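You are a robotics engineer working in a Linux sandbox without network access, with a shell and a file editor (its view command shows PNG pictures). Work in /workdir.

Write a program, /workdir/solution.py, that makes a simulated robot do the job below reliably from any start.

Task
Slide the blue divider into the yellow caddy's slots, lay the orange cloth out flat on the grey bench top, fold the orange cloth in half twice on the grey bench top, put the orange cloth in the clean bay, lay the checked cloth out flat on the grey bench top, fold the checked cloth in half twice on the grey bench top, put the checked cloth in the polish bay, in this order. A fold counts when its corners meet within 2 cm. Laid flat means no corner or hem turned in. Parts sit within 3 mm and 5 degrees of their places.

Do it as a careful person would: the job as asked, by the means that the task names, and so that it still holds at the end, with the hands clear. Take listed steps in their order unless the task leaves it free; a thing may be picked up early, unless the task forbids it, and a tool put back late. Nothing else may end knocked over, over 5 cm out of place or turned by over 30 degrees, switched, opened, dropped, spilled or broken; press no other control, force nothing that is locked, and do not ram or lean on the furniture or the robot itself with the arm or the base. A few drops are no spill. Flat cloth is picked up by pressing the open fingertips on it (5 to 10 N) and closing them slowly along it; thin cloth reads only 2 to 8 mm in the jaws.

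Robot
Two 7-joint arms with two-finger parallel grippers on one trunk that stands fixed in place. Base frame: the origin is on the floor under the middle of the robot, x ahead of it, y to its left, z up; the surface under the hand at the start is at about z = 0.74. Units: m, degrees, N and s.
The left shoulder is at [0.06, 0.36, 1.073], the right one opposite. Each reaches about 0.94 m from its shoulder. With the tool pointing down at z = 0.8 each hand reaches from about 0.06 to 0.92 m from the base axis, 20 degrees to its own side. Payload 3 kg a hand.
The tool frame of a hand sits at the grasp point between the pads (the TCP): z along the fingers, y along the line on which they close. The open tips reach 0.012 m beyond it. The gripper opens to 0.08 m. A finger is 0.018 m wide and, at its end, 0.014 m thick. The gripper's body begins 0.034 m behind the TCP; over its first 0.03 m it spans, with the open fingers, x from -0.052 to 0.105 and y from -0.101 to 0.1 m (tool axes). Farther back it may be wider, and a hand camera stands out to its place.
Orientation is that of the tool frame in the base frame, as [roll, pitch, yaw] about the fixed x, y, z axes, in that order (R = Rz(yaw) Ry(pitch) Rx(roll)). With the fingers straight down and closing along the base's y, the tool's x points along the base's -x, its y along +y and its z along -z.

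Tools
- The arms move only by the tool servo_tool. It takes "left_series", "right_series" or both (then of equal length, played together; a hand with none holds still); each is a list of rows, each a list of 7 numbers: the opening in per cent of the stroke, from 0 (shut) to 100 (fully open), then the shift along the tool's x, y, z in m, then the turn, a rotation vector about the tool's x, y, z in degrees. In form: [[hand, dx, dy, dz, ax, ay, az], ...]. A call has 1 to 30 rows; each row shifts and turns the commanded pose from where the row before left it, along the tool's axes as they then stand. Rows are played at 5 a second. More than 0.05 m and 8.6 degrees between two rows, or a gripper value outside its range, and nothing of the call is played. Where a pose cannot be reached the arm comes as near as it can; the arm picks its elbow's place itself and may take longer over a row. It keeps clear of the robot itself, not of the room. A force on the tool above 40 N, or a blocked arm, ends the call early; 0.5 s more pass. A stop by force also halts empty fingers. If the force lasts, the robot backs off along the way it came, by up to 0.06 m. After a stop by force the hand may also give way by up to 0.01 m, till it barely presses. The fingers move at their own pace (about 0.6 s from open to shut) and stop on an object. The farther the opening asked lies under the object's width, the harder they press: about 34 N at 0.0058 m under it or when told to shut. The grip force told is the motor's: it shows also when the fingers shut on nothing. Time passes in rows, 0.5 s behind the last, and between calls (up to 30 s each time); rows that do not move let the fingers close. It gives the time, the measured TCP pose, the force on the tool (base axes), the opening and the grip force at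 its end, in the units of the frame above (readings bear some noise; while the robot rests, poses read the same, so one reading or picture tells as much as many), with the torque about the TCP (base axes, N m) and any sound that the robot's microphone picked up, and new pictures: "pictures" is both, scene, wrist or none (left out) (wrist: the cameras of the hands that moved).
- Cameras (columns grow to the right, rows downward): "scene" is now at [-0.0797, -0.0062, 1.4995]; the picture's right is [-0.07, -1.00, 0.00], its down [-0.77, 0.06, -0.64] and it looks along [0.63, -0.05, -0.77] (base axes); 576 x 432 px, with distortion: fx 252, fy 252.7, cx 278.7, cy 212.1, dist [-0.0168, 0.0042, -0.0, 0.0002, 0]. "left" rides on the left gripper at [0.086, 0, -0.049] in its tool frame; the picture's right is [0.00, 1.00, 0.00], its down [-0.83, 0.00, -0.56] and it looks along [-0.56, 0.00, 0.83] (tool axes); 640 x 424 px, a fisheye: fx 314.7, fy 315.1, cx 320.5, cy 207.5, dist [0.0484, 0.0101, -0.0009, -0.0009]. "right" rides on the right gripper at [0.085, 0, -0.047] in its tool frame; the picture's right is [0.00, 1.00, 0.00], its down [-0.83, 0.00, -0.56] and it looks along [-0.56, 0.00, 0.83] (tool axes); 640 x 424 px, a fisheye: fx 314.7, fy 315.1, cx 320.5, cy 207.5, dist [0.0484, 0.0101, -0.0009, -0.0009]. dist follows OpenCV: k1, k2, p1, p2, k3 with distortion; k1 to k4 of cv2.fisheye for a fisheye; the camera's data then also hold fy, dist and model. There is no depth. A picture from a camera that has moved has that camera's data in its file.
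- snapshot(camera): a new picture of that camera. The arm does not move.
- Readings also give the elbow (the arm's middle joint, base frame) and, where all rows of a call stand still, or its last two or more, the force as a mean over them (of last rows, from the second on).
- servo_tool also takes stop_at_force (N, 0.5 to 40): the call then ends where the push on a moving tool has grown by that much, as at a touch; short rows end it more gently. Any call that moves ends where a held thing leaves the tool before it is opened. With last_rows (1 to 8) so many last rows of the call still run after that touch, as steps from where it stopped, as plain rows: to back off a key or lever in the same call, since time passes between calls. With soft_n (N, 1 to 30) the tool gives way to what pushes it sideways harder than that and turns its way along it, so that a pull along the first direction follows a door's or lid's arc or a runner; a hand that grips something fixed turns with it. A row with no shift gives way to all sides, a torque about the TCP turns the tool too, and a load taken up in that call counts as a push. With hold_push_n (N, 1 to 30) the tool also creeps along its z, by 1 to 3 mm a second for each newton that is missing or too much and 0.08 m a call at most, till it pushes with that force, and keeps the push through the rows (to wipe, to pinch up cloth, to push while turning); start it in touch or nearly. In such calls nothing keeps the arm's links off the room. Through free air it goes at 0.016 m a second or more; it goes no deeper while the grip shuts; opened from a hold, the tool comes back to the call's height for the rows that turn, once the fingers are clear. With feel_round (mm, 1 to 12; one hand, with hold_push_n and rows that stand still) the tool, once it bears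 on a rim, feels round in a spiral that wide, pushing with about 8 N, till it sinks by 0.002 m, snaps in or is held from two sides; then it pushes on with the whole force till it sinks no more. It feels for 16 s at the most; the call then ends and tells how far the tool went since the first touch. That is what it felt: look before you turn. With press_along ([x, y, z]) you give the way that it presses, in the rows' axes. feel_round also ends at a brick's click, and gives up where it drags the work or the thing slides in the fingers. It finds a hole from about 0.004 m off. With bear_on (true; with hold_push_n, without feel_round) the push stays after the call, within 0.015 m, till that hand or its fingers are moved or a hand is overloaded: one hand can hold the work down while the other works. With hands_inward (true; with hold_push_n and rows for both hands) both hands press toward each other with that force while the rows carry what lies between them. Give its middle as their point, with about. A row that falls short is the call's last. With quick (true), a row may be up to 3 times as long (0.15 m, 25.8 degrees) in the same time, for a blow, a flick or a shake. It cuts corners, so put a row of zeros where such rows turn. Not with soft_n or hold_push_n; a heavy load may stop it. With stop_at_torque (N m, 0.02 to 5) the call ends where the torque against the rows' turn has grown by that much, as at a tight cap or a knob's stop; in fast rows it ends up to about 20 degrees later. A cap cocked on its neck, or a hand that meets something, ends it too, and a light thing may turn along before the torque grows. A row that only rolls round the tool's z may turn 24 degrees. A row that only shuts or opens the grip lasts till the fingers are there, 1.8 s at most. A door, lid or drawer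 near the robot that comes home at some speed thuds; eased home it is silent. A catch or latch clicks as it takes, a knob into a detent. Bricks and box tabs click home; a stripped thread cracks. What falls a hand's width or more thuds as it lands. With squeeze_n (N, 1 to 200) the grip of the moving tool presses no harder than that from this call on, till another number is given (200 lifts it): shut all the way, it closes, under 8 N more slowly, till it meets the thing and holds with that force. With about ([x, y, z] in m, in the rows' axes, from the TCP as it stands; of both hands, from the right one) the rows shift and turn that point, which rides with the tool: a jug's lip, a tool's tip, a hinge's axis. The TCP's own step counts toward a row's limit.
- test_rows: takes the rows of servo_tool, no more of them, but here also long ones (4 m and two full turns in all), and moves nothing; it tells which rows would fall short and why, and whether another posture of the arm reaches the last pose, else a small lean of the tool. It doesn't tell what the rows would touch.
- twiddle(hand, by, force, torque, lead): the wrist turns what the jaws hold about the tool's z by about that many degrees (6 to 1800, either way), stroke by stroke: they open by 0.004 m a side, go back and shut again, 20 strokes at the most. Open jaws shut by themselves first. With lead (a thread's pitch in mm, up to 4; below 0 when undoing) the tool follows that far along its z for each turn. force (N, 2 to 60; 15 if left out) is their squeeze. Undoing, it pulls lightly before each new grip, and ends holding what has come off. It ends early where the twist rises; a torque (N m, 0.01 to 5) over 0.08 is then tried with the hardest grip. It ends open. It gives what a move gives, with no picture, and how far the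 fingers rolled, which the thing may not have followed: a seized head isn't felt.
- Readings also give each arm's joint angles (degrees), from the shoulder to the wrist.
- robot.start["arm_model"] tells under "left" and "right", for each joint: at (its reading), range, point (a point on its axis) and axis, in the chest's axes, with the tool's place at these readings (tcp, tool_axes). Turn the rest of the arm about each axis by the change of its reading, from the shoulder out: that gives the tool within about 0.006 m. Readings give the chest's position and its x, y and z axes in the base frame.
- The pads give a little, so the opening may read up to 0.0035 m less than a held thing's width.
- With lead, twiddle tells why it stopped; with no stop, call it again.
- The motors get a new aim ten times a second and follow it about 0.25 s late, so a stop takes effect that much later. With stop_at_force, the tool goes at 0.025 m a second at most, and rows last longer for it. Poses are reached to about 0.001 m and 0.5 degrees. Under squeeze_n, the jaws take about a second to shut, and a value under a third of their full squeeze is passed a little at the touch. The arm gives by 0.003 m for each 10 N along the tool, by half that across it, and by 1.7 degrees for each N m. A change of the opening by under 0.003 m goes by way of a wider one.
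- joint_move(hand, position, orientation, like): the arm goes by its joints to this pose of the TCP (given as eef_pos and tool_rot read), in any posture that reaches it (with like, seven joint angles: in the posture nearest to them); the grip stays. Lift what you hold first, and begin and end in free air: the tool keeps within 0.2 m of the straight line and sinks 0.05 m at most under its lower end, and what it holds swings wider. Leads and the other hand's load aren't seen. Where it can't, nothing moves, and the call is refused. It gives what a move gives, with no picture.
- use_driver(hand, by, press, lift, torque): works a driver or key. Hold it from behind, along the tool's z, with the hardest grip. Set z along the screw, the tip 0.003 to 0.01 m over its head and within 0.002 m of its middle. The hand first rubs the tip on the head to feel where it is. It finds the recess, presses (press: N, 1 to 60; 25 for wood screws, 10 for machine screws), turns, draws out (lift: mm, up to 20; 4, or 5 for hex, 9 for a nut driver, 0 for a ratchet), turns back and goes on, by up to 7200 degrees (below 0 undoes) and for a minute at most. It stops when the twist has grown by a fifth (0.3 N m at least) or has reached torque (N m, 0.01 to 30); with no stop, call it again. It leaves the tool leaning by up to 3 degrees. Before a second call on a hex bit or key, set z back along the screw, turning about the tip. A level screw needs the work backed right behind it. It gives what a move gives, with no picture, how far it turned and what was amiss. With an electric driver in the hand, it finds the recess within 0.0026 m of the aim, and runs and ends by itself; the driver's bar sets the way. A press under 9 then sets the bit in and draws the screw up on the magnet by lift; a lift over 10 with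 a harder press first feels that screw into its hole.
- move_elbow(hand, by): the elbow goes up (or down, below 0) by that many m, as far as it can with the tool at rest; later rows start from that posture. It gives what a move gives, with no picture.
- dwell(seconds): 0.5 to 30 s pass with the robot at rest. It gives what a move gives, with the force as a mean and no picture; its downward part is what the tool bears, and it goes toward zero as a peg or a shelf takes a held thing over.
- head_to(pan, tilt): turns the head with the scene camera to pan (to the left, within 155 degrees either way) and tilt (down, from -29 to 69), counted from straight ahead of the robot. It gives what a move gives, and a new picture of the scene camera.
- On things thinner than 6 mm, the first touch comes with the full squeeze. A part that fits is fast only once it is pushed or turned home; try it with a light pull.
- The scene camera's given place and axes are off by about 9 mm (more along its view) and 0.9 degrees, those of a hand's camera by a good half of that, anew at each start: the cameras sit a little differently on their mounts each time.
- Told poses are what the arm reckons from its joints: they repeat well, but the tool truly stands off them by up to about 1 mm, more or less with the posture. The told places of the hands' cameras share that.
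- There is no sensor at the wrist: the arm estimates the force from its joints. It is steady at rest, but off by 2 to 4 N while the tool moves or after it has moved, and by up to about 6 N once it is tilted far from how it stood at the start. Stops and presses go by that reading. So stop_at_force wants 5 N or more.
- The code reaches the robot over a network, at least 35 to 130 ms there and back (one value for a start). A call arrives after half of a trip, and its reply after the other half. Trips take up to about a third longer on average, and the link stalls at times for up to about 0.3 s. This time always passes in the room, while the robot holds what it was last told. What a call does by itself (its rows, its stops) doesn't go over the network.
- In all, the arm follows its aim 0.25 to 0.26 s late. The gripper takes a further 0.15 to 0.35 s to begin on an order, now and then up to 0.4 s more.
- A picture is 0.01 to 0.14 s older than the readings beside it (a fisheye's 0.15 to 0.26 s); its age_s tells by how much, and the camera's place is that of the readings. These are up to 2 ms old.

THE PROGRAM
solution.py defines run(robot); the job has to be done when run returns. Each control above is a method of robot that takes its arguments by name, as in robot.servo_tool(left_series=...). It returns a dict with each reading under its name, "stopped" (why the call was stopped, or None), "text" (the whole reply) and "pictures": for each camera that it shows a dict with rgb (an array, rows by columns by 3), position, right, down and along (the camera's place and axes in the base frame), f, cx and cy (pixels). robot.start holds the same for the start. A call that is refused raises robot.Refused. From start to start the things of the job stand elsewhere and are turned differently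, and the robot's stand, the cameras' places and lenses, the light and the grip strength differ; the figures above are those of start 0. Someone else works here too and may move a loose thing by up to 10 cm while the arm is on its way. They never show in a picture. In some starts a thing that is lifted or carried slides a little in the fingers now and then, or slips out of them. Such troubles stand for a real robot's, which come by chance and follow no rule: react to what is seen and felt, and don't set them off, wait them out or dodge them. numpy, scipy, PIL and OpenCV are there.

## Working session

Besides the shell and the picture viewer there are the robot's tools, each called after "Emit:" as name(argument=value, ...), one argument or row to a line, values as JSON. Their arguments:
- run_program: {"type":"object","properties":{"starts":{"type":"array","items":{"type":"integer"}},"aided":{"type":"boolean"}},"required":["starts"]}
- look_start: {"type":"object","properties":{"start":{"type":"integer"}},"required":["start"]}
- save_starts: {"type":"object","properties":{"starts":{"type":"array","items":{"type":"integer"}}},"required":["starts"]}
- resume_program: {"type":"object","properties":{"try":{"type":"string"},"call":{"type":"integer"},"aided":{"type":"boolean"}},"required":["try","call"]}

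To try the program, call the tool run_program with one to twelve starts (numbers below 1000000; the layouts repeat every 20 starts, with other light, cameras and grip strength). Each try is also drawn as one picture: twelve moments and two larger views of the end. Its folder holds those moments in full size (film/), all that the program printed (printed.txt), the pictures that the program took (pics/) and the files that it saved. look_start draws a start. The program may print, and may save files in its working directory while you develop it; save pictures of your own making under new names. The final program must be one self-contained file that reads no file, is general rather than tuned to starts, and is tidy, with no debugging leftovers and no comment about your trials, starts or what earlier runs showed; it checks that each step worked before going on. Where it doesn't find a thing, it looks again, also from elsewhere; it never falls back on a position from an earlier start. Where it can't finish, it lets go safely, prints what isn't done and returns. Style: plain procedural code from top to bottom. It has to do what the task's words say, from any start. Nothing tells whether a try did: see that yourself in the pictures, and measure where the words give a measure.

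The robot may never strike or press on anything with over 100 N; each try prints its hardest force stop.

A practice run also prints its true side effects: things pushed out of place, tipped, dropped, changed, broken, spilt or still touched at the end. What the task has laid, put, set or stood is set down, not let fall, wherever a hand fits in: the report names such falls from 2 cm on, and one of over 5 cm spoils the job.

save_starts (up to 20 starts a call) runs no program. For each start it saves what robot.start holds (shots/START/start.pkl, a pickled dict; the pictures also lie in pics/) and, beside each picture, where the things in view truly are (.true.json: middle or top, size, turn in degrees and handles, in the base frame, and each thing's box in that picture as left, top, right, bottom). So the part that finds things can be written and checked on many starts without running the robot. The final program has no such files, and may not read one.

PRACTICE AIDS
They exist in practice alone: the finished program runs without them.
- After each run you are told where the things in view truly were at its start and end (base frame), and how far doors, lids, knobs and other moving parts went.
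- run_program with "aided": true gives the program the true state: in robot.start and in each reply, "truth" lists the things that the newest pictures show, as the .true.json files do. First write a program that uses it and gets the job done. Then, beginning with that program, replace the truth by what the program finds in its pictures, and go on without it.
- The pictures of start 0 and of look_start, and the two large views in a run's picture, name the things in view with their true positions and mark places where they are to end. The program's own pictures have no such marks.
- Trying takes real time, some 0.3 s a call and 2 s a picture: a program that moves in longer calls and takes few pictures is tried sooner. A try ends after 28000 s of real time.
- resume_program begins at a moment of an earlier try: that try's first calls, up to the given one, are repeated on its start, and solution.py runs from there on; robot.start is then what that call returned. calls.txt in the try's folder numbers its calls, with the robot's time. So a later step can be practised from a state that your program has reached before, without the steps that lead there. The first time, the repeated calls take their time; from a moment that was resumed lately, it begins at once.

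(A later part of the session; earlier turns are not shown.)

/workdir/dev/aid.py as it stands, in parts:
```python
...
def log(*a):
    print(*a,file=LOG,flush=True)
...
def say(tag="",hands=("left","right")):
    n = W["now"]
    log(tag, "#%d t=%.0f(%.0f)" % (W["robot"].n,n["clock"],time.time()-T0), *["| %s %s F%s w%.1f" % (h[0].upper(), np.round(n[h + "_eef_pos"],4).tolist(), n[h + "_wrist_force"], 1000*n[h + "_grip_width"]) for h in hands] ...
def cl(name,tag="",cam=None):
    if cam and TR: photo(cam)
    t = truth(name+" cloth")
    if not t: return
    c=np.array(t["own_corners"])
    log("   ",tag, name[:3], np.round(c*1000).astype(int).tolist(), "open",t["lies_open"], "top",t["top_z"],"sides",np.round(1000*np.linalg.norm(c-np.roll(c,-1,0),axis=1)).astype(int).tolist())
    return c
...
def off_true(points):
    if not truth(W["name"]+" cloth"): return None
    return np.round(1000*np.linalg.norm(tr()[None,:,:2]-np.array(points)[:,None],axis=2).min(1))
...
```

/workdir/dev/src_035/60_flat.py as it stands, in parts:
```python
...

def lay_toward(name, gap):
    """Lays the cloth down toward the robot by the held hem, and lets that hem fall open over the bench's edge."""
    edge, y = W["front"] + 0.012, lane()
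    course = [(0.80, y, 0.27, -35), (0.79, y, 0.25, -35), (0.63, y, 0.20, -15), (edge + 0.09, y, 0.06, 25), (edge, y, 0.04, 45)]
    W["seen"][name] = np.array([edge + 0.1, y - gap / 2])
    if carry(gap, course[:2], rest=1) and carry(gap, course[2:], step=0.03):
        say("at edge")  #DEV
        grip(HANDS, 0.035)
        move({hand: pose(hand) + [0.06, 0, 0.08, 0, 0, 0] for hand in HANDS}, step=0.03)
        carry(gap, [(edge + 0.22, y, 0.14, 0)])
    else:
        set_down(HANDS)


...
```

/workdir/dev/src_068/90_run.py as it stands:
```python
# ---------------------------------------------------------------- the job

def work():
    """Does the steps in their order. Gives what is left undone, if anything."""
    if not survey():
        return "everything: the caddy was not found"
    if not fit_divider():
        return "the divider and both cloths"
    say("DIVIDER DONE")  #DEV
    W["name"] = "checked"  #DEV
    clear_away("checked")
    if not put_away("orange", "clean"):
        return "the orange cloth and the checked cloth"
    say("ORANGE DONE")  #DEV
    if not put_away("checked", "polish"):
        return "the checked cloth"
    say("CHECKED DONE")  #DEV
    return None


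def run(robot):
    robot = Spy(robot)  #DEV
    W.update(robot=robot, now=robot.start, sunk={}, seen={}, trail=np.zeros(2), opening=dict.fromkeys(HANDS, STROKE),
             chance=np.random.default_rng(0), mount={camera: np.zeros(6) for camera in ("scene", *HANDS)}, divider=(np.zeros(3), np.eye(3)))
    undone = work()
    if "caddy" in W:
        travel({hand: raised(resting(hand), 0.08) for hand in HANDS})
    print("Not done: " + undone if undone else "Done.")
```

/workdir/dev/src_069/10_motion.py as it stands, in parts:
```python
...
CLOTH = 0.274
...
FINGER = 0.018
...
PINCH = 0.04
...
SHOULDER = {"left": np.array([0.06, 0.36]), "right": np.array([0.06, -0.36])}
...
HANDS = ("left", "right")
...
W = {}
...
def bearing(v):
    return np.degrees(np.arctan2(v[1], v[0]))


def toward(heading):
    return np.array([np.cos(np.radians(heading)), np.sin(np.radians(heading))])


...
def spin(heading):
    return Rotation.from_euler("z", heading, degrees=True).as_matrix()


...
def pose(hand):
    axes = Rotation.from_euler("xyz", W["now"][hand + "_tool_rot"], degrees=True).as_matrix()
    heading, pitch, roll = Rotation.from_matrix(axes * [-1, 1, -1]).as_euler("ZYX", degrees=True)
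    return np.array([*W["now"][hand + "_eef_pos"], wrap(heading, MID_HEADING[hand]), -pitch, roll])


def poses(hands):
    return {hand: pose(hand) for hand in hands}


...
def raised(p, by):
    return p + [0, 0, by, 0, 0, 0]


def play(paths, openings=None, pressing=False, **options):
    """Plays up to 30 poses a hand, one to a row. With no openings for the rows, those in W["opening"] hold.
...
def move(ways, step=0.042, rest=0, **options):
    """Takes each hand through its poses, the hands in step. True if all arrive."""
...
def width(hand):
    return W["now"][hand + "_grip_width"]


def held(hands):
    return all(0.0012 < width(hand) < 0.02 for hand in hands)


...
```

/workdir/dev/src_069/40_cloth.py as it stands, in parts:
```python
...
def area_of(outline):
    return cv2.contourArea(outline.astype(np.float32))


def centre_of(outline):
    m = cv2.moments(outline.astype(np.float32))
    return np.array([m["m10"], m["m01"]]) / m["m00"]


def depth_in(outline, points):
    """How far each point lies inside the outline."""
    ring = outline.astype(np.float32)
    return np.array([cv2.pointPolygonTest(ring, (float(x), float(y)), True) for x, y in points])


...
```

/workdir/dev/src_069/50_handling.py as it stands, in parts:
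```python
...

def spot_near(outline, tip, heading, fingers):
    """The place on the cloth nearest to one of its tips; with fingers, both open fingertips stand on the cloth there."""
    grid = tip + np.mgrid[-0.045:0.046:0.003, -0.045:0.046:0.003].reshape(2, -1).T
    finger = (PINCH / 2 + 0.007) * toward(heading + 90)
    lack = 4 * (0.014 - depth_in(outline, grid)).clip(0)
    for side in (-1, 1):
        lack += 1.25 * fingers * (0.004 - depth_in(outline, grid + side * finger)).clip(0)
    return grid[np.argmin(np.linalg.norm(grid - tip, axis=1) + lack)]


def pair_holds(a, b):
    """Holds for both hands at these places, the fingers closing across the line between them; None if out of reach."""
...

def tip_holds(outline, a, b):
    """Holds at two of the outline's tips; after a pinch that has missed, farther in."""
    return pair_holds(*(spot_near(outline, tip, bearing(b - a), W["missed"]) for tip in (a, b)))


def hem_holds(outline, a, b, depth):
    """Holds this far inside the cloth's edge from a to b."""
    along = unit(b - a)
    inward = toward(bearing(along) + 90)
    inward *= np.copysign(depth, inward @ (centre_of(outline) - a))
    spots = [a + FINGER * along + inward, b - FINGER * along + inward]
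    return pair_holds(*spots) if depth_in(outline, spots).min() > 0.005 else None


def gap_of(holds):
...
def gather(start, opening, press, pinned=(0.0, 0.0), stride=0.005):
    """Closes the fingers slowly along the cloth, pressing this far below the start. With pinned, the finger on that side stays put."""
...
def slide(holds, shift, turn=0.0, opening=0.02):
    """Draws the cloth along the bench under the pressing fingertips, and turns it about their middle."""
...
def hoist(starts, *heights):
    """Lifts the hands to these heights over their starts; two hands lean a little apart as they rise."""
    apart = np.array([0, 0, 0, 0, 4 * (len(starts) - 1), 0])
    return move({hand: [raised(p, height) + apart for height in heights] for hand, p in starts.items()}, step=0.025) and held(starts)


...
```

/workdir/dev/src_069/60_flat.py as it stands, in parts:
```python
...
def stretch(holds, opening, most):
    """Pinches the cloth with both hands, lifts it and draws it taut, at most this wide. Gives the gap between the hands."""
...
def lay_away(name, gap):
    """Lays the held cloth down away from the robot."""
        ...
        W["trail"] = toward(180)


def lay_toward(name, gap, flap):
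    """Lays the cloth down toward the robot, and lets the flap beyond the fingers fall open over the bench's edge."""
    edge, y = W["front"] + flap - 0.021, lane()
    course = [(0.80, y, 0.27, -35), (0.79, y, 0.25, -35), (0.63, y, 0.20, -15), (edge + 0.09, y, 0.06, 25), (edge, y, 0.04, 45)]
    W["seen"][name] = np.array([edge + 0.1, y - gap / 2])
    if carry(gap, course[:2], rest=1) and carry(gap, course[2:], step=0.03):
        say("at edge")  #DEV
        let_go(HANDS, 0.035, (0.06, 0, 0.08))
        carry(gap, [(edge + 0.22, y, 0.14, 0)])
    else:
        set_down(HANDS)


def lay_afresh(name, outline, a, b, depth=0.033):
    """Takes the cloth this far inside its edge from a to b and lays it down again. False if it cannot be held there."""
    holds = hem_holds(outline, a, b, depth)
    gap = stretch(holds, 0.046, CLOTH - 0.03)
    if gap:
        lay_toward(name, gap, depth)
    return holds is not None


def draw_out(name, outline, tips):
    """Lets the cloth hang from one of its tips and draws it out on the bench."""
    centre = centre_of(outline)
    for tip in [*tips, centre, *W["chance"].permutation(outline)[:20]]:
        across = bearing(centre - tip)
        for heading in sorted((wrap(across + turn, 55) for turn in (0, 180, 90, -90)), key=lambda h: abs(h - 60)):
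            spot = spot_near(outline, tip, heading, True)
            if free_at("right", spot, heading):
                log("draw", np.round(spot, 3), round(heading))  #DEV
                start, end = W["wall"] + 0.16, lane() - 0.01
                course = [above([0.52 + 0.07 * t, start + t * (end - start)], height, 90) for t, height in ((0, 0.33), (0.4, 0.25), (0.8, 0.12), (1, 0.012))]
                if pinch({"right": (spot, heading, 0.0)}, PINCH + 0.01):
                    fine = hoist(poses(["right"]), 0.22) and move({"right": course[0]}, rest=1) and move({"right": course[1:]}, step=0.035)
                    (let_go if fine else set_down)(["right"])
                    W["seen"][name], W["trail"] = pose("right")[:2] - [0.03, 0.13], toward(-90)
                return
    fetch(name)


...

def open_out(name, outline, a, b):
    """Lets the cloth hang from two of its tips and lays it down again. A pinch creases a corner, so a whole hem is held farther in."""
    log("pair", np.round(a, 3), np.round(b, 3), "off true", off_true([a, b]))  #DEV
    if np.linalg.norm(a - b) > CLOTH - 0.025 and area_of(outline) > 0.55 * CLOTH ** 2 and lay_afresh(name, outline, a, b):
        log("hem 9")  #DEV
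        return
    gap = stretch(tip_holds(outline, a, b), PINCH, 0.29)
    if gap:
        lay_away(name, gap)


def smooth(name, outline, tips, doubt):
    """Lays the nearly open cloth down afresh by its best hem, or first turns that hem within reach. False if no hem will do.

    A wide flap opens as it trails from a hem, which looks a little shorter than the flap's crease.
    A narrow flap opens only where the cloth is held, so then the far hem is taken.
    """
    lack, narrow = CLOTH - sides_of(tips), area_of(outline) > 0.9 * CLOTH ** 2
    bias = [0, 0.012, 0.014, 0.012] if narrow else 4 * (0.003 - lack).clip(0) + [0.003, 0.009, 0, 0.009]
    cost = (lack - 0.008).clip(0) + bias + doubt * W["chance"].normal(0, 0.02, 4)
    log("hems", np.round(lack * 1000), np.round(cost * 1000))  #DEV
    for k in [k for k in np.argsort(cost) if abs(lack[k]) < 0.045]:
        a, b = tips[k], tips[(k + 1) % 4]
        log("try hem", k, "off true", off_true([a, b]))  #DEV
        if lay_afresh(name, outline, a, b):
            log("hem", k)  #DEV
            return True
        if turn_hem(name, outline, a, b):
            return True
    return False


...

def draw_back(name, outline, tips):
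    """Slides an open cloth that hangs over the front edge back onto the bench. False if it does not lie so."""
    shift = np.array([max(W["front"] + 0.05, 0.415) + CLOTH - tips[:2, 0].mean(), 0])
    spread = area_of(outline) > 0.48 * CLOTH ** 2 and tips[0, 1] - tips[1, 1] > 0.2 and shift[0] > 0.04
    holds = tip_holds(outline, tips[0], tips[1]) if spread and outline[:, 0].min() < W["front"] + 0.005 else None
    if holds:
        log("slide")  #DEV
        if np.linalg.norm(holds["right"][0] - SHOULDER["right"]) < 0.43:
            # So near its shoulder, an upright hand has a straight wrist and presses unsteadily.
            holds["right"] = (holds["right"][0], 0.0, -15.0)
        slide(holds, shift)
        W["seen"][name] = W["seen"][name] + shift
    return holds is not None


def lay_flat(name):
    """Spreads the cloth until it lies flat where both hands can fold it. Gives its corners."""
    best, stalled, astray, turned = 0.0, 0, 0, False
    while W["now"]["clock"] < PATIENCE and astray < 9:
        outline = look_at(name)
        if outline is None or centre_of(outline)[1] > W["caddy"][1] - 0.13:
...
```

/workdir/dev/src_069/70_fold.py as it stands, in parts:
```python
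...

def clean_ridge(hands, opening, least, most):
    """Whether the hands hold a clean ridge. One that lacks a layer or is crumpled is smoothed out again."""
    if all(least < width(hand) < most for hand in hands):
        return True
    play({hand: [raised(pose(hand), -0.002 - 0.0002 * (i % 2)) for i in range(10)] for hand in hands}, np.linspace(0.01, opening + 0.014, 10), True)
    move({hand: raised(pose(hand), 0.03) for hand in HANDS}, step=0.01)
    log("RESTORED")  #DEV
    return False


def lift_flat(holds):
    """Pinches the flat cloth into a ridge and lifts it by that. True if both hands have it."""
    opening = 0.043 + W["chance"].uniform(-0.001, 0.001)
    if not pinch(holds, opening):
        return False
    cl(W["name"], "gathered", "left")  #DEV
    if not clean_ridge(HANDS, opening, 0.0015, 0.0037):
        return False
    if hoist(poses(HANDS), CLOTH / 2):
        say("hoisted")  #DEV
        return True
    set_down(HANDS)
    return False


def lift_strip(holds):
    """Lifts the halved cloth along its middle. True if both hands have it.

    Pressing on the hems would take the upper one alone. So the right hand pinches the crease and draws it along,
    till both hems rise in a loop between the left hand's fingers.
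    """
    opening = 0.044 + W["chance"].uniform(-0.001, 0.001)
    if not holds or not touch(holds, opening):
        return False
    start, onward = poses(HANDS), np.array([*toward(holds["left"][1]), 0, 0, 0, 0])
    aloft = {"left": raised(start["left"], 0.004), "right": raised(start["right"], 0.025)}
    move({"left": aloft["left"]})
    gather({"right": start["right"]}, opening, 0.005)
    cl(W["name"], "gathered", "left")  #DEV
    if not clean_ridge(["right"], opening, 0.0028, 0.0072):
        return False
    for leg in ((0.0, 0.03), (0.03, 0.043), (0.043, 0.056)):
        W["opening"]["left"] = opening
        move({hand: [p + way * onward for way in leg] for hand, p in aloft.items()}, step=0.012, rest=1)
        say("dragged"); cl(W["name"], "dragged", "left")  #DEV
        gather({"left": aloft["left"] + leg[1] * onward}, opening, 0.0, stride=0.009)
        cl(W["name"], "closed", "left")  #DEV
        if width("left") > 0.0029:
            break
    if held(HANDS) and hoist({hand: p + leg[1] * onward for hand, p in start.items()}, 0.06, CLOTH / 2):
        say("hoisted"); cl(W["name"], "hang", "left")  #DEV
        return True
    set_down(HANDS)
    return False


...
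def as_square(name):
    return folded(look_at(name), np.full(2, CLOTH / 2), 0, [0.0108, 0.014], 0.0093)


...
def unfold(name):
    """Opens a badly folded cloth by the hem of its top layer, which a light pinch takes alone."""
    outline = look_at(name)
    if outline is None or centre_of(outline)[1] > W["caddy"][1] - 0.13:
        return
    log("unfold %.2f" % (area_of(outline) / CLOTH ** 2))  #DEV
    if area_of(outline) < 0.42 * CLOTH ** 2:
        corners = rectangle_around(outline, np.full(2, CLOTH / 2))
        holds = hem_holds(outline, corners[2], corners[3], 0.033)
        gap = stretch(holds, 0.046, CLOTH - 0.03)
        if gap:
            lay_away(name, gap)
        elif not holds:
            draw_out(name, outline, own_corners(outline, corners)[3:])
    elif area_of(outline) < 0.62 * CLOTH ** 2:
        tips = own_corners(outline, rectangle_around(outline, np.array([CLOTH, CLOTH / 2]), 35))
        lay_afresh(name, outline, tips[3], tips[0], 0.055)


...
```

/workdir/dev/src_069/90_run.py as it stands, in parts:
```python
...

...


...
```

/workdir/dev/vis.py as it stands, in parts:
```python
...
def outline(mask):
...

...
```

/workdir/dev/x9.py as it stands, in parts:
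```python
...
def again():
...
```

```bash
cd /workdir && python3 - <<'EOF'
import re
def sub(path,old,new):
    s=open(path).read(); assert s.count(old)==1,(path,old[:60],s.count(old)); open(path,'w').write(s.replace(old,new))
def refunc(path,name,new):
    s=open(path).read(); m=re.search(r'^def %s\(.*?(?=^def |\Z)'%name,s,re.S|re.M); assert m,name
    open(path,'w').write(s[:m.start()]+(new.strip('\n')+'\n\n\n' if new else '')+s[m.end():])
H='src/50_handling.py'; F='src/60_flat.py'; D='src/70_fold.py'
refunc(H,'spot_near','''
def spot_near(outline, tip, heading=None):
    """The place on the cloth nearest to one of its tips; given a heading, both open fingertips stand on the cloth there."""
    grid = tip + np.mgrid[-0.045:0.046:0.003, -0.045:0.046:0.003].reshape(2, -1).T
    lack = 4 * (0.014 - depth_in(outline, grid)).clip(0)
    for side in () if heading is None else (-90, 90):
        lack += 1.25 * (0.004 - depth_in(outline, grid + (PINCH / 2 + 0.007) * toward(heading + side))).clip(0)
    return grid[np.argmin(np.linalg.norm(grid - tip, axis=1) + lack)]
''')
refunc(H,'tip_holds','''
def tip_holds(outline, a, b):
    """Holds at two of the outline's tips.

    They lie farther in after a pinch that has missed, and where a fingertip would stand beside the cloth, which bends a corner for good.
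    """
    heading, spots = bearing(b - a), []
    pads = np.array([[way * FINGER, side * PINCH] for side in (-0.5, 0.5) for way in (-0.5, 0.5)]) @ spin(heading)[:2, :2].T
    for tip in (a, b):
        spot = spot_near(outline, tip)
        touching = depth_in(outline, spot + pads).reshape(2, 2).max(1).min() > 0.002
        spots.append(spot if touching and not W["missed"] else spot_near(outline, tip, heading))
    return pair_holds(*spots)
''')
sub(F,'spot_near(outline, tip, heading, True)','spot_near(outline, tip, heading)')
sub(F,'def lay_toward(name, gap, flap):','def lay_toward(name, gap):')
sub(F,'W["front"] + flap - 0.021','W["front"] + 0.012')
refunc(F,'lay_afresh','''
def lay_afresh(name, outline, a, b, depth=0.033):
    """Takes the cloth this far inside its edge from a to b and lays it down again. False if it cannot be held there.

    A wide flap that falls over the bench's edge would draw the cloth after it, so a cloth that may hide one is laid away from that edge.
    """
    holds = hem_holds(outline, a, b, depth)
    gap = stretch(holds, 0.046, CLOTH - 0.03)
    if gap:
        spot, heading, _ = holds["left"]
        near = (centre_of(outline) - spot) @ toward(heading + 90) > 0
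        doubled = min(width(hand) for hand in HANDS) > 0.0027
        least = 0.72 + 0.05 * doubled if near else 0.85
        log("lay", "toward" if area_of(outline) > least * CLOTH ** 2 else "away", near, doubled)  #DEV
        (lay_toward if area_of(outline) > least * CLOTH ** 2 else lay_away)(name, gap)
    return holds is not None
''')
refunc(F,'open_out','''
def open_out(name, outline, a, b):
    """Lets the cloth hang from two of its tips and lays it down again."""
    log("pair", np.round(a, 3), np.round(b, 3), "off true", off_true([a, b]))  #DEV
    gap = stretch(tip_holds(outline, a, b), PINCH, 0.29)
    if gap:
        lay_away(name, gap)
''')
sub(F,'''    A wide flap opens as it trails from a hem, which looks a little shorter than the flap's crease.
''','''    A wide flap opens as it trails from a hem; that looks a little shorter than the flap's crease, and is what trailed last.
''')
sub(F,'''    bias = [0, 0.012, 0.014, 0.012] if narrow else 4 * (0.003 - lack).clip(0) + [0.003, 0.009, 0, 0.009]
''','''    trailed = (tips + np.roll(tips, -1, 0) - 2 * tips.mean(0)) @ W["trail"]
    bias = [0, 0.012, 0.014, 0.012] if narrow else 4 * (0.003 - lack).clip(0) - 0.05 * trailed + [0.003, 0.009, 0, 0.009]
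''')
refunc(F,'draw_back','''
def draw_back(name, outline, tips):
    """Slides an open cloth that lies at the front edge back to the middle of the bench. False if it does not lie so."""
    shift = np.array([max(W["front"] + 0.05, 0.415) + CLOTH - tips[:2, 0].mean(), 0])
    spread = area_of(outline) > 0.48 * CLOTH ** 2 and tips[0, 1] - tips[1, 1] > 0.2 and shift[0] > 0.04
    at_edge = outline[:, 0].min() < max(W["front"] + 0.005, 0.33)
    holds = pair_holds(*(spot_near(outline, tip) for tip in tips[:2])) if spread and at_edge else None
    if not holds:
        return False
    # Near its shoulder the right arm presses unsteadily, so its hand leans or leaves the first stretch to the left one.
    reach = np.linalg.norm(holds["right"][0] - SHOULDER["right"])
    log("slide %.3f" % reach)  #DEV
    if reach < 0.385:
        shift[0] = 0.08
        slide({"left": (spot_near(outline, tips[:2].mean(0)), 0.0, 0.0)}, shift, opening=0.07)
    else:
        slide(holds if reach > 0.43 else {**holds, "right": (holds["right"][0], 0.0, -15.0)}, shift)
    W["seen"][name] = W["seen"][name] + shift
    return True
''')
refunc(D,'clean_ridge','''
def smooth_out(hands, opening):
    """Lays a ridge that lacks a layer or is crumpled flat again, under the opening fingertips."""
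    play({hand: [raised(pose(hand), -0.002 - 0.0002 * (i % 2)) for i in range(10)] for hand in hands}, np.linspace(0.01, opening + 0.014, 10), True)
    move({hand: raised(pose(hand), 0.03) for hand in HANDS}, step=0.01)
    log("RESTORED")  #DEV
''')
sub(D,'''    if not clean_ridge(HANDS, opening, 0.0015, 0.0037):
        return False
''','''    if not all(0.0015 < width(hand) < 0.0037 for hand in HANDS):
        smooth_out(HANDS, opening)
        return False
''')
s=open(D).read(); a=s.index('    start, onward = poses(HANDS)'); b=s.index('        say("hoisted"); cl(W["name"], "hang", "left")')
s=s[:a]+'''    start, drag = poses(HANDS), np.array([*(0.03 * toward(holds["left"][1])), 0, 0, 0, 0])
    aloft, end = {"left": raised(start["left"], 0.004), "right": raised(start["right"], 0.025)}, {hand: p + drag for hand, p in start.items()}
    move({"left": aloft["left"]})
    gather({"right": start["right"]}, opening, 0.005)
    cl(W["name"], "gathered", "left")  #DEV
    if not 0.0028 < width("right") < 0.0072:
        smooth_out(["right"], opening)
        return False
    move({hand: [p, p + drag] for hand, p in aloft.items()}, step=0.012, rest=1)
    say("dragged"); cl(W["name"], "dragged", "left")  #DEV
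    gather({"left": aloft["left"] + drag}, opening, 0.0, stride=0.009)
    cl(W["name"], "closed", "left")  #DEV
    if W.pop("force_restore", 0): W["now"]["left_grip_width"] = 0.01  #DEV
    if not 0.0029 < width("left") < 0.0056:
        move(end, step=0.012)
        smooth_out(HANDS, opening)
        return False
    if held(HANDS) and hoist(end, 0.06, CLOTH / 2):
'''+s[b:]
open(D,'w').write(s)
sub(D,'[0.0108, 0.014], 0.0093','[0.0088, 0.014], 0.0093')
sub(D,'''        holds = hem_holds(outline, corners[2], corners[3], 0.033)
        gap = stretch(holds, 0.046, CLOTH - 0.03)
        if gap:
            lay_away(name, gap)
        elif not holds:
''','''        if not lay_afresh(name, outline, corners[2], corners[3]):
''')
EOF
./build.sh dev && python3 dev/lint.py
python3 - <<'EOF'
import re,glob,json,numpy as np
R=[]
for run in ('068','069'):
  for f in sorted(glob.glob('/workdir/runs/%s_start*/log.txt'%run)):
    L=open(f).read().split('\n')
    for i,l in enumerate(L):
        if l.startswith('slide'):
            seg=[]
            for m in L[i+1:i+12]:
                seg.append(m)
                if m.startswith(('slid ','look')): break
            t=[m for m in seg if m.startswith('touch')]
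            if not t: continue
            p=json.loads(re.search(r'R (\[.*?\]) F',t[0]).group(1))
            R.append((round(float(np.hypot(p[0]-0.06,p[1]+0.36)),3),'*' if any('limit' in m for m in seg) else ''))
print(' '.join('%d%s'%(1000*r,s) for r,s in sorted(R)))
EOF
```

```text
1545 ../solution.py
UNDEFINED OVER in resume
unused ['resume', 'run', 'start_no']
dups []
318* 328* 344* 350* 353* 353* 353* 359* 364* 366* 366* 367* 368* 371 376 379 380 380 380* 384 388 390 391 401 401 402 404 407 411 413 413 416 416 418 419 419 421 422 424 426 427 427 428 428 433 437 439 440 443 443 443 443 444 445 446 447 449 449 450 452 452 454 455 456 457 457 458 459 460 460 462 467 468 470 471 472 476 487 487 489 489 498 498 499 507 514 517
```

```bash
cd /workdir && ls && ls dev | head -100 && wc -l src/*.py && cat build.sh && cat dev/x37.py && cat dev/aid.py
```

```text
__pycache__
build.sh
dev
pics
runs
shots
solution.py
src
start0
view
aid.py
b.sh
base.py
e1.py
e2.py
e3.py
e4.py
fake.py
fake2.py
fake3.py
fake4.py
fake5.py
hm.sh
lint.py
m2.py
mkres.py
mont.py
old2_40_cloth.py
old3_40_cloth.py
old4_40_cloth.py
old5_40_cloth.py
old6_40_cloth.py
old7_40_cloth.py
old_30_divider.py
old_40_cloth.py
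pa.sh
pb.sh
pm.py
r.sh
res.py
res_old.py
rounds.pkl
sl.sh
sr.sh
src_035
src_045
src_059
src_062
src_067
src_068
src_069
t_ap.py
t_av.py
t_box.py
t_cad.py
t_cal.py
t_col.py
t_cr.py
t_div.py
t_div2.py
t_dv.py
t_ear.py
t_ear2.py
t_ear3.py
t_ear4.py
t_end.py
t_f1.py
t_f2.py
t_f3.py
t_f4.py
t_f5.py
t_f6.py
t_first.py
t_fit.py
t_fit2.py
t_fit3.py
t_fl.py
t_fl2.py
t_flat.py
t_fold.py
t_g.py
t_geo.py
t_grid.py
t_h.py
t_held.py
t_hem.py
t_kind.py
t_lab.py
t_line.py
t_low.py
t_off.py
t_p.py
t_pair.py
t_pick.py
t_pr.py
t_pv.py
t_res.py
t_rounds.py
t_short.py
t_sing.py
t_smoke.py
t_sq.py
t_st2.py
t_st3.py
t_stop.py
t_stop2.py
t_stow.py
t_tips.py
t_tops.py
t_var.py
  185 src/10_motion.py
  322 src/20_vision.py
  145 src/30_divider.py
  150 src/40_cloth.py
  162 src/50_handling.py
  253 src/60_flat.py
  224 src/70_fold.py
   28 src/90_run.py
 1469 total
#!/bin/bash
# build.sh dev [runfile] | final
cd /workdir/src
if [ "$1" = final ]; then cat [0-8]*.py 90_run.py | grep -v '#DEV' > ../solution.py
else cat [0-8]*.py ../dev/aid.py ../dev/res.py ${2:-90_run.py} > ../solution.py; fi
python3 -m py_compile ../solution.py && wc -l ../solution.py
PATIENCE=300
def run(robot):
    robot = Spy(robot)
    W.update(robot=robot, now=robot.start, sunk={}, seen={}, trail=np.zeros(2), opening=dict.fromkeys(HANDS, STROKE),
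             chance=np.random.default_rng(0), mount={camera: np.zeros(6) for camera in ("scene", *HANDS)}, divider=(np.zeros(3), np.eye(3)))
    survey(); W["name"]="orange"
    travel({"left": resting("left")})
    shove("orange", look_at("orange"), np.array([0.50, W["wall"]+0.118]))
    W["name"]="checked"; clear_away("checked")
    if put_away("checked","polish"): say("CHECKED DONE")
    print("end")

import time
STARTS={0: [0.543, 0.2934, 0.9866], 1: [0.4734, 0.2556, 1.0824], 2: [0.5218, 0.212, 1.0417], 3: [0.5691, 0.2068, 1.0203], 4: [0.5251, 0.1282, 0.9927], 5: [0.6208, 0.2337, 1.0762], 6: [0.5815, 0.1917, 0.9908], 7: [0.5793, 0.2485, 0.992], 8: [0.5557, 0.1659, 1.095], 9: [0.6393, 0.2428, 1.0041], 10: [0.4792, 0.0734, 0.9965], 11: [0.6127, 0.2671, 1.0768], 12: [0.5164, 0.1738, 1.0063], 13: [0.5843, 0.2169, 1.0846], 14: [0.6298, 0.282, 1.0693], 15: [0.5476, 0.2002, 1.0675], 16: [0.5257, 0.1527, 0.9993], 17: [0.534, 0.1495, 1.0515], 18: [0.5488, 0.2823, 1.0899], 19: [0.6439, 0.2283, 1.0689]}
LOG=open("log.txt","w")
T0=time.time()
def log(*a):
    print(*a,file=LOG,flush=True)
def start_no():
    p=np.array(W["robot"].start["left_eef_pos"])
    return min(STARTS,key=lambda i:np.linalg.norm(p-STARTS[i]))
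TR={}
def note(r):
    if r and r.get("truth"):
        for o in r["truth"]: TR[o["name"]]=o
def truth(name):
    t=TR.get(name)
    if name=="blue divider" and t: return (t["centre"],t["yaw"],t["tilt"])
    if name=="yellow wiper caddy" and not t: return {"centre":None}
    return t
class Spy:
    def __init__(s,r):
        s.r=r; s.start=r.start; s.Refused=r.Refused; s.n=0; note(r.start)
    def __getattr__(s,k):
        f=getattr(s.r,k)
        def g(**kw):
            out=f(**kw); s.n+=1; note(out)
            if out.get("stopped") and "as much as was asked" not in out["stopped"]: log("   STOP call",s.n,out["stopped"][:150])
            return out
        return g

def say(tag="",hands=("left","right")):
    n = W["now"]
    log(tag, "#%d t=%.0f(%.0f)" % (W["robot"].n,n["clock"],time.time()-T0), *["| %s %s F%s w%.1f" % (h[0].upper(), np.round(n[h + "_eef_pos"],4).tolist(), n[h + "_wrist_force"], 1000*n[h + "_grip_width"]) for h in hands], "elb %.2f" % (n["right_elbow"][1]-W.get("wall",0)), np.round(n["right_joint angles"]).astype(int).tolist())
def cl(name,tag="",cam=None):
    if cam and TR: photo(cam)
    t = truth(name+" cloth")
    if not t: return
    c=np.array(t["own_corners"])
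    log("   ",tag, name[:3], np.round(c*1000).astype(int).tolist(), "open",t["lies_open"], "top",t["top_z"],"sides",np.round(1000*np.linalg.norm(c-np.roll(c,-1,0),axis=1)).astype(int).tolist())
    return c
SHOT=[0]
def snapshot_log(name,outline):
    import pickle
    SHOT[0]+=1
    say("look%02d"%SHOT[0],[])
    cl(name,"seen")
    x0,y0=W["front"]-0.03,W["wall"]
    v,_=top_view(W["picture"],(x0,x0+0.56),(y0,y0+0.72),BENCH+0.003,0.0015)
    v=np.clip(balanced(v)*130,0,255).astype(np.uint8)[:,:,::-1].copy()
    px=lambda p:(int((p[1]-y0)/0.0015),int((p[0]-x0)/0.0015))
    if outline is not None:
        for p in outline[::3]: cv2.circle(v,px(p),0,(255,255,0),-1)
    t=truth(name+" cloth")
    if t:
        for p in t["own_corners"]: cv2.circle(v,px(p),3,(0,255,255),1)
    cv2.imwrite("top%02d.png"%SHOT[0],v[::-1,::-1])
    pickle.dump(dict(name=name,outline=outline,truth=t,call=W["robot"].n,W={k:W[k] for k in ("front","wall","caddy","mount","picture")}),open("top%02d.pkl"%SHOT[0],"wb"))
def tr(name=None):
    return np.array(truth((name or W["name"])+" cloth")["own_corners"])
def off_true(points):
    if not truth(W["name"]+" cloth"): return None
    return np.round(1000*np.linalg.norm(tr()[None,:,:2]-np.array(points)[:,None],axis=2).min(1))
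def pairs(name):
    if not truth(name+" cloth"): return None
    t=tr(name); return np.round(np.sort([np.linalg.norm(p-q) for k,p in enumerate(t) for q in t[:k]])*1000)

PATIENCE=1400
```

```bash
cd /workdir && cat src/60_flat.py
```

```text
# ---------------------------------------------------------------- laying a cloth flat

def stretch(holds, opening, most):
    """Pinches the cloth with both hands, lifts it and draws it taut, at most this wide. Gives the gap between the hands."""
    if not holds or not pinch(holds, opening):
        return None
    if hoist(poses(HANDS), 0.08) and carry(gap_of(holds), [(0.58, lane(), 0.27)], step=0.035):
        end = max(lane() - max(gap_of(holds), most), W["wall"] + 0.13)
        move({"right": above([0.58, end], 0.27, 90)}, step=0.004, stop_at_force=6)
        say("taut %.3f" % (lane() - pose("right")[1]))  #DEV
        if held(HANDS):
            return lane() - pose("right")[1] - 0.004
    set_down(HANDS)
    return None


def lay_away(name, gap):
    """Lays the held cloth down away from the robot."""
    W["seen"][name] = np.array([0.58, lane() - gap / 2])
    if draw_in(gap, 0.25, [(0.63, lane(), 0.03), (0.69, lane(), 0.01)]):
        W["trail"] = toward(180)


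def lay_toward(name, gap):
    """Lays the cloth down toward the robot, and lets the flap beyond the fingers fall open over the bench's edge."""
    edge, y = W["front"] + 0.012, lane()
    course = [(0.80, y, 0.27, -35), (0.79, y, 0.25, -35), (0.63, y, 0.20, -15), (edge + 0.09, y, 0.06, 25), (edge, y, 0.04, 45)]
    W["seen"][name] = np.array([edge + 0.1, y - gap / 2])
    if carry(gap, course[:2], rest=1) and carry(gap, course[2:], step=0.03):
        say("at edge")  #DEV
        let_go(HANDS, 0.035, (0.06, 0, 0.08))
        carry(gap, [(edge + 0.22, y, 0.14, 0)])
    else:
        set_down(HANDS)


def lay_afresh(name, outline, a, b, depth=0.033):
    """Takes the cloth this far inside its edge from a to b and lays it down again. False if it cannot be held there.

    A wide flap that falls over the bench's edge would draw the cloth after it, so a cloth that may hide one is laid away from that edge.
    """
    holds = hem_holds(outline, a, b, depth)
    gap = stretch(holds, 0.046, CLOTH - 0.03)
    if gap:
        spot, heading, _ = holds["left"]
        near = (centre_of(outline) - spot) @ toward(heading + 90) > 0
        doubled = min(width(hand) for hand in HANDS) > 0.0027
        least = 0.72 + 0.05 * doubled if near else 0.85
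        log("lay", "toward" if area_of(outline) > least * CLOTH ** 2 else "away", near, doubled)  #DEV
        (lay_toward if area_of(outline) > least * CLOTH ** 2 else lay_away)(name, gap)
    return holds is not None


def draw_out(name, outline, tips):
    """Lets the cloth hang from one of its tips and draws it out on the bench."""
    centre = centre_of(outline)
    for tip in [*tips, centre, *W["chance"].permutation(outline)[:20]]:
        across = bearing(centre - tip)
        for heading in sorted((wrap(across + turn, 55) for turn in (0, 180, 90, -90)), key=lambda h: abs(h - 60)):
            spot = spot_near(outline, tip, heading)
            if free_at("right", spot, heading):
                log("draw", np.round(spot, 3), round(heading))  #DEV
                start, end = W["wall"] + 0.16, lane() - 0.01
                course = [above([0.52 + 0.07 * t, start + t * (end - start)], height, 90) for t, height in ((0, 0.33), (0.4, 0.25), (0.8, 0.12), (1, 0.012))]
                if pinch({"right": (spot, heading, 0.0)}, PINCH + 0.01):
                    fine = hoist(poses(["right"]), 0.22) and move({"right": course[0]}, rest=1) and move({"right": course[1:]}, step=0.035)
                    (let_go if fine else set_down)(["right"])
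                    W["seen"][name], W["trail"] = pose("right")[:2] - [0.03, 0.13], toward(-90)
                return
    fetch(name)


def bring_out():
    """Carries what the left hand holds to the free bench and sets it down. Gives the place."""
    goal = np.array([0.56, lane() - 0.10])
    move({"left": [above(pose("left")[:2], 0.30, pose("left")[3]), above(goal, 0.30, -90), above(goal, 0.03, -90)]}, step=0.03)
    let_go(["left"])
    return goal


def fetch(name):
    """Brings a cloth that lies in or beside the caddy back onto the free bench, with the left hand."""
    for along, across in ((0, 0), (0, 0.25), (0.1, -0.2)):
        outline, _ = cloth_in(view_from("left", lens_at(*in_caddy(along, across), 1.15, -90)), name, 0.01)
        if outline is not None:
            break
    else:
        return
    spot = by_caddy(centre_of(outline) + W["chance"].normal(0, 0.012, 2))
    if (np.abs(spot) < CADDY[:2] / 2).all():
        spot = np.copysign(np.clip(np.abs(spot), [0.07, 0], [0.15, 0.045]), spot)
    elif (np.abs(spot) < CADDY[:2] / 2 + 0.05).all():
        side = np.argmax(np.abs(spot) - CADDY[:2] / 2)
        spot[side] = np.copysign(CADDY[side] / 2 + 0.05, spot[side])
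    heading, spot = W["caddy"][2] - 180 * (spot[0] > 0), in_caddy(*spot)
    free = [h for h in (-90, 0, -180, 60) if free_at("left", spot, h)]
    log("fetch", np.round(spot, 3), free)  #DEV
    if pinch({"left": (spot, free[0] if free else heading, 0.0)}, 0.055, level=0.0 if free else FLOOR - BENCH):
        W["seen"][name] = bring_out()


def shed(hand, other):
    """Frees a cloth that may be caught on this hand's open fingers: the other hand pins what trails from it."""
    log("shed", hand)  #DEV
    low = abreast(0.11, 0.58, lane(), 0.0)
    start = np.array([*low[other][:2], *raised(low[hand], 0.3)[2:]])
    if travel({other: resting(other), hand: [start, raised(low[hand], 0.05)]}, height=0.3):
        W["opening"][other] = 0.02
        if travel({other: raised(low[other], 0.03)}, height=0.05):
            move({other: raised(low[other], -PRESS)}, step=0.008, rest=1)
            say("pinned")  #DEV
            move({hand: raised(low[hand], 0.22)}, step=0.02)
            say("pulled")  #DEV
        let_go([other])


def shove(name, outline, goal):
    """Slides a heaped cloth to the goal with the right hand, which keeps its shape. False if the hand cannot get at it."""
    centre = centre_of(outline)
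    for inward in (0, 0.025, 0.05):
        spot = centre + inward * unit(goal - centre)
        for heading in (0, 45, 90, -45):
            if free_at("right", spot, heading) and free_at("right", goal, heading):
                log("shove", np.round(spot, 3), np.round(goal, 3))  #DEV
                slide({"right": (spot, heading, 0.0)}, goal - spot, opening=0.06)
                W["seen"][name] = goal
                return True
    return False


def clear_away(name):
    """Moves this cloth to the far right, out of the space in which the other one is folded."""
    for _ in range(3):
        outline = look_at(name)
        if outline is None or not ((outline[:, 0] < 0.78) & (outline[:, 1] > W["wall"] + 0.26)).any():
            return
        shove(name, outline, np.array([0.76, W["wall"] + 0.125]))


def turn_hem(name, outline, a, b):
    """Slides and turns the cloth to where both hands can take the hem from a to b. False if they cannot get at it."""
    line = centre_of(outline) + np.linspace(-0.105, 0.105, 22)[:, None] * toward(-64)
    line = line[depth_in(outline, line) > 0.015]
    holds = pair_holds(line[0], line[-1]) if len(line) > 12 else None
    if holds:
        goal, turn = np.array([0.58, lane() - 0.12]), -np.clip(wrap(bearing(b - a), -65, 180) + 95, 0, 85)
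        log("turn %.0f" % turn)  #DEV
        slide(holds, goal - (line[0] + line[-1]) / 2, turn)
        W["seen"][name], W["trail"] = goal, spin(turn)[:2, :2] @ W["trail"]
    return holds is not None


def open_out(name, outline, a, b):
    """Lets the cloth hang from two of its tips and lays it down again."""
    log("pair", np.round(a, 3), np.round(b, 3), "off true", off_true([a, b]))  #DEV
    gap = stretch(tip_holds(outline, a, b), PINCH, 0.29)
    if gap:
        lay_away(name, gap)


def smooth(name, outline, tips, doubt):
    """Lays the nearly open cloth down afresh by its best hem, or first turns that hem within reach. False if no hem will do.

    A wide flap opens as it trails from a hem; that looks a little shorter than the flap's crease, and is what trailed last.
    A narrow flap opens only where the cloth is held, so then the far hem is taken.
    """
    lack, narrow = CLOTH - sides_of(tips), area_of(outline) > 0.9 * CLOTH ** 2
    trailed = (tips + np.roll(tips, -1, 0) - 2 * tips.mean(0)) @ W["trail"]
    bias = [0, 0.012, 0.014, 0.012] if narrow else 4 * (0.003 - lack).clip(0) - 0.05 * trailed + [0.003, 0.009, 0, 0.009]
    cost = (lack - 0.008).clip(0) + bias + doubt * W["chance"].normal(0, 0.02, 4)
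    log("hems", np.round(lack * 1000), np.round(cost * 1000))  #DEV
    for k in [k for k in np.argsort(cost) if abs(lack[k]) < 0.045]:
        a, b = tips[k], tips[(k + 1) % 4]
        log("try hem", k, "off true", off_true([a, b]))  #DEV
        if lay_afresh(name, outline, a, b):
            log("hem", k)  #DEV
            return True
        if turn_hem(name, outline, a, b):
            return True
    return False


def lies_flat(outline, leeway):
    """The cloth's corners, if it lies as a whole square with no corner or hem turned in."""
    corners, blunt, stray = measure(outline, np.full(2, CLOTH))
    log("   flat? blunt %.1f stray %.1f" % (1000 * blunt, 1000 * stray), np.round(1000 * sides_of(corners)), "true", off_true(corners))  #DEV
    lack = np.abs(sides_of(corners) - CLOTH)
    whole = area_of(outline) > 0.955 * CLOTH ** 2 and lack.max() < 0.014 and (lack[:2] + lack[2:]).max() < 0.014 + leeway
    return corners if whole and max(blunt, stray) < 0.0075 + leeway else None


def draw_back(name, outline, tips):
    """Slides an open cloth that lies at the front edge back to the middle of the bench. False if it does not lie so."""
    shift = np.array([max(W["front"] + 0.05, 0.415) + CLOTH - tips[:2, 0].mean(), 0])
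    spread = area_of(outline) > 0.48 * CLOTH ** 2 and tips[0, 1] - tips[1, 1] > 0.2 and shift[0] > 0.04
    at_edge = outline[:, 0].min() < max(W["front"] + 0.005, 0.33)
    holds = pair_holds(*(spot_near(outline, tip) for tip in tips[:2])) if spread and at_edge else None
    if not holds:
        return False
    # Near its shoulder the right arm presses unsteadily, so its hand leans or leaves the first stretch to the left one.
    reach = np.linalg.norm(holds["right"][0] - SHOULDER["right"])
    log("slide %.3f" % reach)  #DEV
    if reach < 0.385:
        shift[0] = 0.08
        slide({"left": (spot_near(outline, tips[:2].mean(0)), 0.0, 0.0)}, shift, opening=0.07)
    else:
        slide(holds if reach > 0.43 else {**holds, "right": (holds["right"][0], 0.0, -15.0)}, shift)
    W["seen"][name] = W["seen"][name] + shift
    return True


def lay_flat(name):
    """Spreads the cloth until it lies flat where both hands can fold it. Gives its corners."""
    best, stalled, astray, turned = 0.0, 0, 0, False
    while W["now"]["clock"] < PATIENCE and astray < 9:
        outline = look_at(name)
        if outline is None or centre_of(outline)[1] > W["caddy"][1] - 0.13:
            astray += 1
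            if astray % 3 == 2:
                shed("right", "left")
                shed("left", "right")
            else:
                fetch(name)
            continue
        share, tips = area_of(outline) / CLOTH ** 2, own_corners(outline, rectangle_around(outline, np.full(2, CLOTH)))
        log("state", name, "share %.2f" % share, "stalled", stalled, "open", (truth(name + " cloth") or {}).get("lies_open"))  #DEV
        if draw_back(name, outline, tips):
            continue
        corners = lies_flat(outline, 0.0005 * min(stalled, 4)) if share > 0.9 else None
        if corners is not None and crease_holds(corners):
            return corners
        stalled = 0 if share > best + 0.03 else stalled + (not turned)
        best = max(best, share)
        tidy = share > 0.72 or (share > 0.45 and area_of(outline) > 0.87 * np.prod(cv2.minAreaRect(outline.astype(np.float32))[1]))
        if tidy and (stalled % 5 < 4 or share > 0.9) and smooth(name, outline, tips, 0.12 * min(stalled, 4)):
            turned = False
            continue
        hems, goal = hems_of(outline, 0.4 * min(stalled, 4)), np.array([0.57, lane() - 0.12])
        score, *ends = next((hem for hem in hems if tip_holds(outline, *hem[1:])), (0.0,))
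        if not turned and share < 0.5 and centre_of(outline)[1] < goal[1] - 0.15:
            turned = shove(name, outline, goal)
        else:
            turned = not turned and share > 0.3 and bool(hems) and hems[0][0] > max(3, score + 0.3) and turn_hem(name, outline, *hems[0][1:])
        if turned:
            continue
        log("score %.2f" % score)  #DEV
        if score > 0.5 and (stalled < 5 or share > 0.72):
            open_out(name, outline, *ends)
        else:
            tips = sorted(tips_of(outline), key=lambda tip: -tip[1] + 0.6 * W["chance"].normal())
            draw_out(name, outline, [outline[i] for i, _ in tips])
            best, stalled = 0.0, 0
    return None
```

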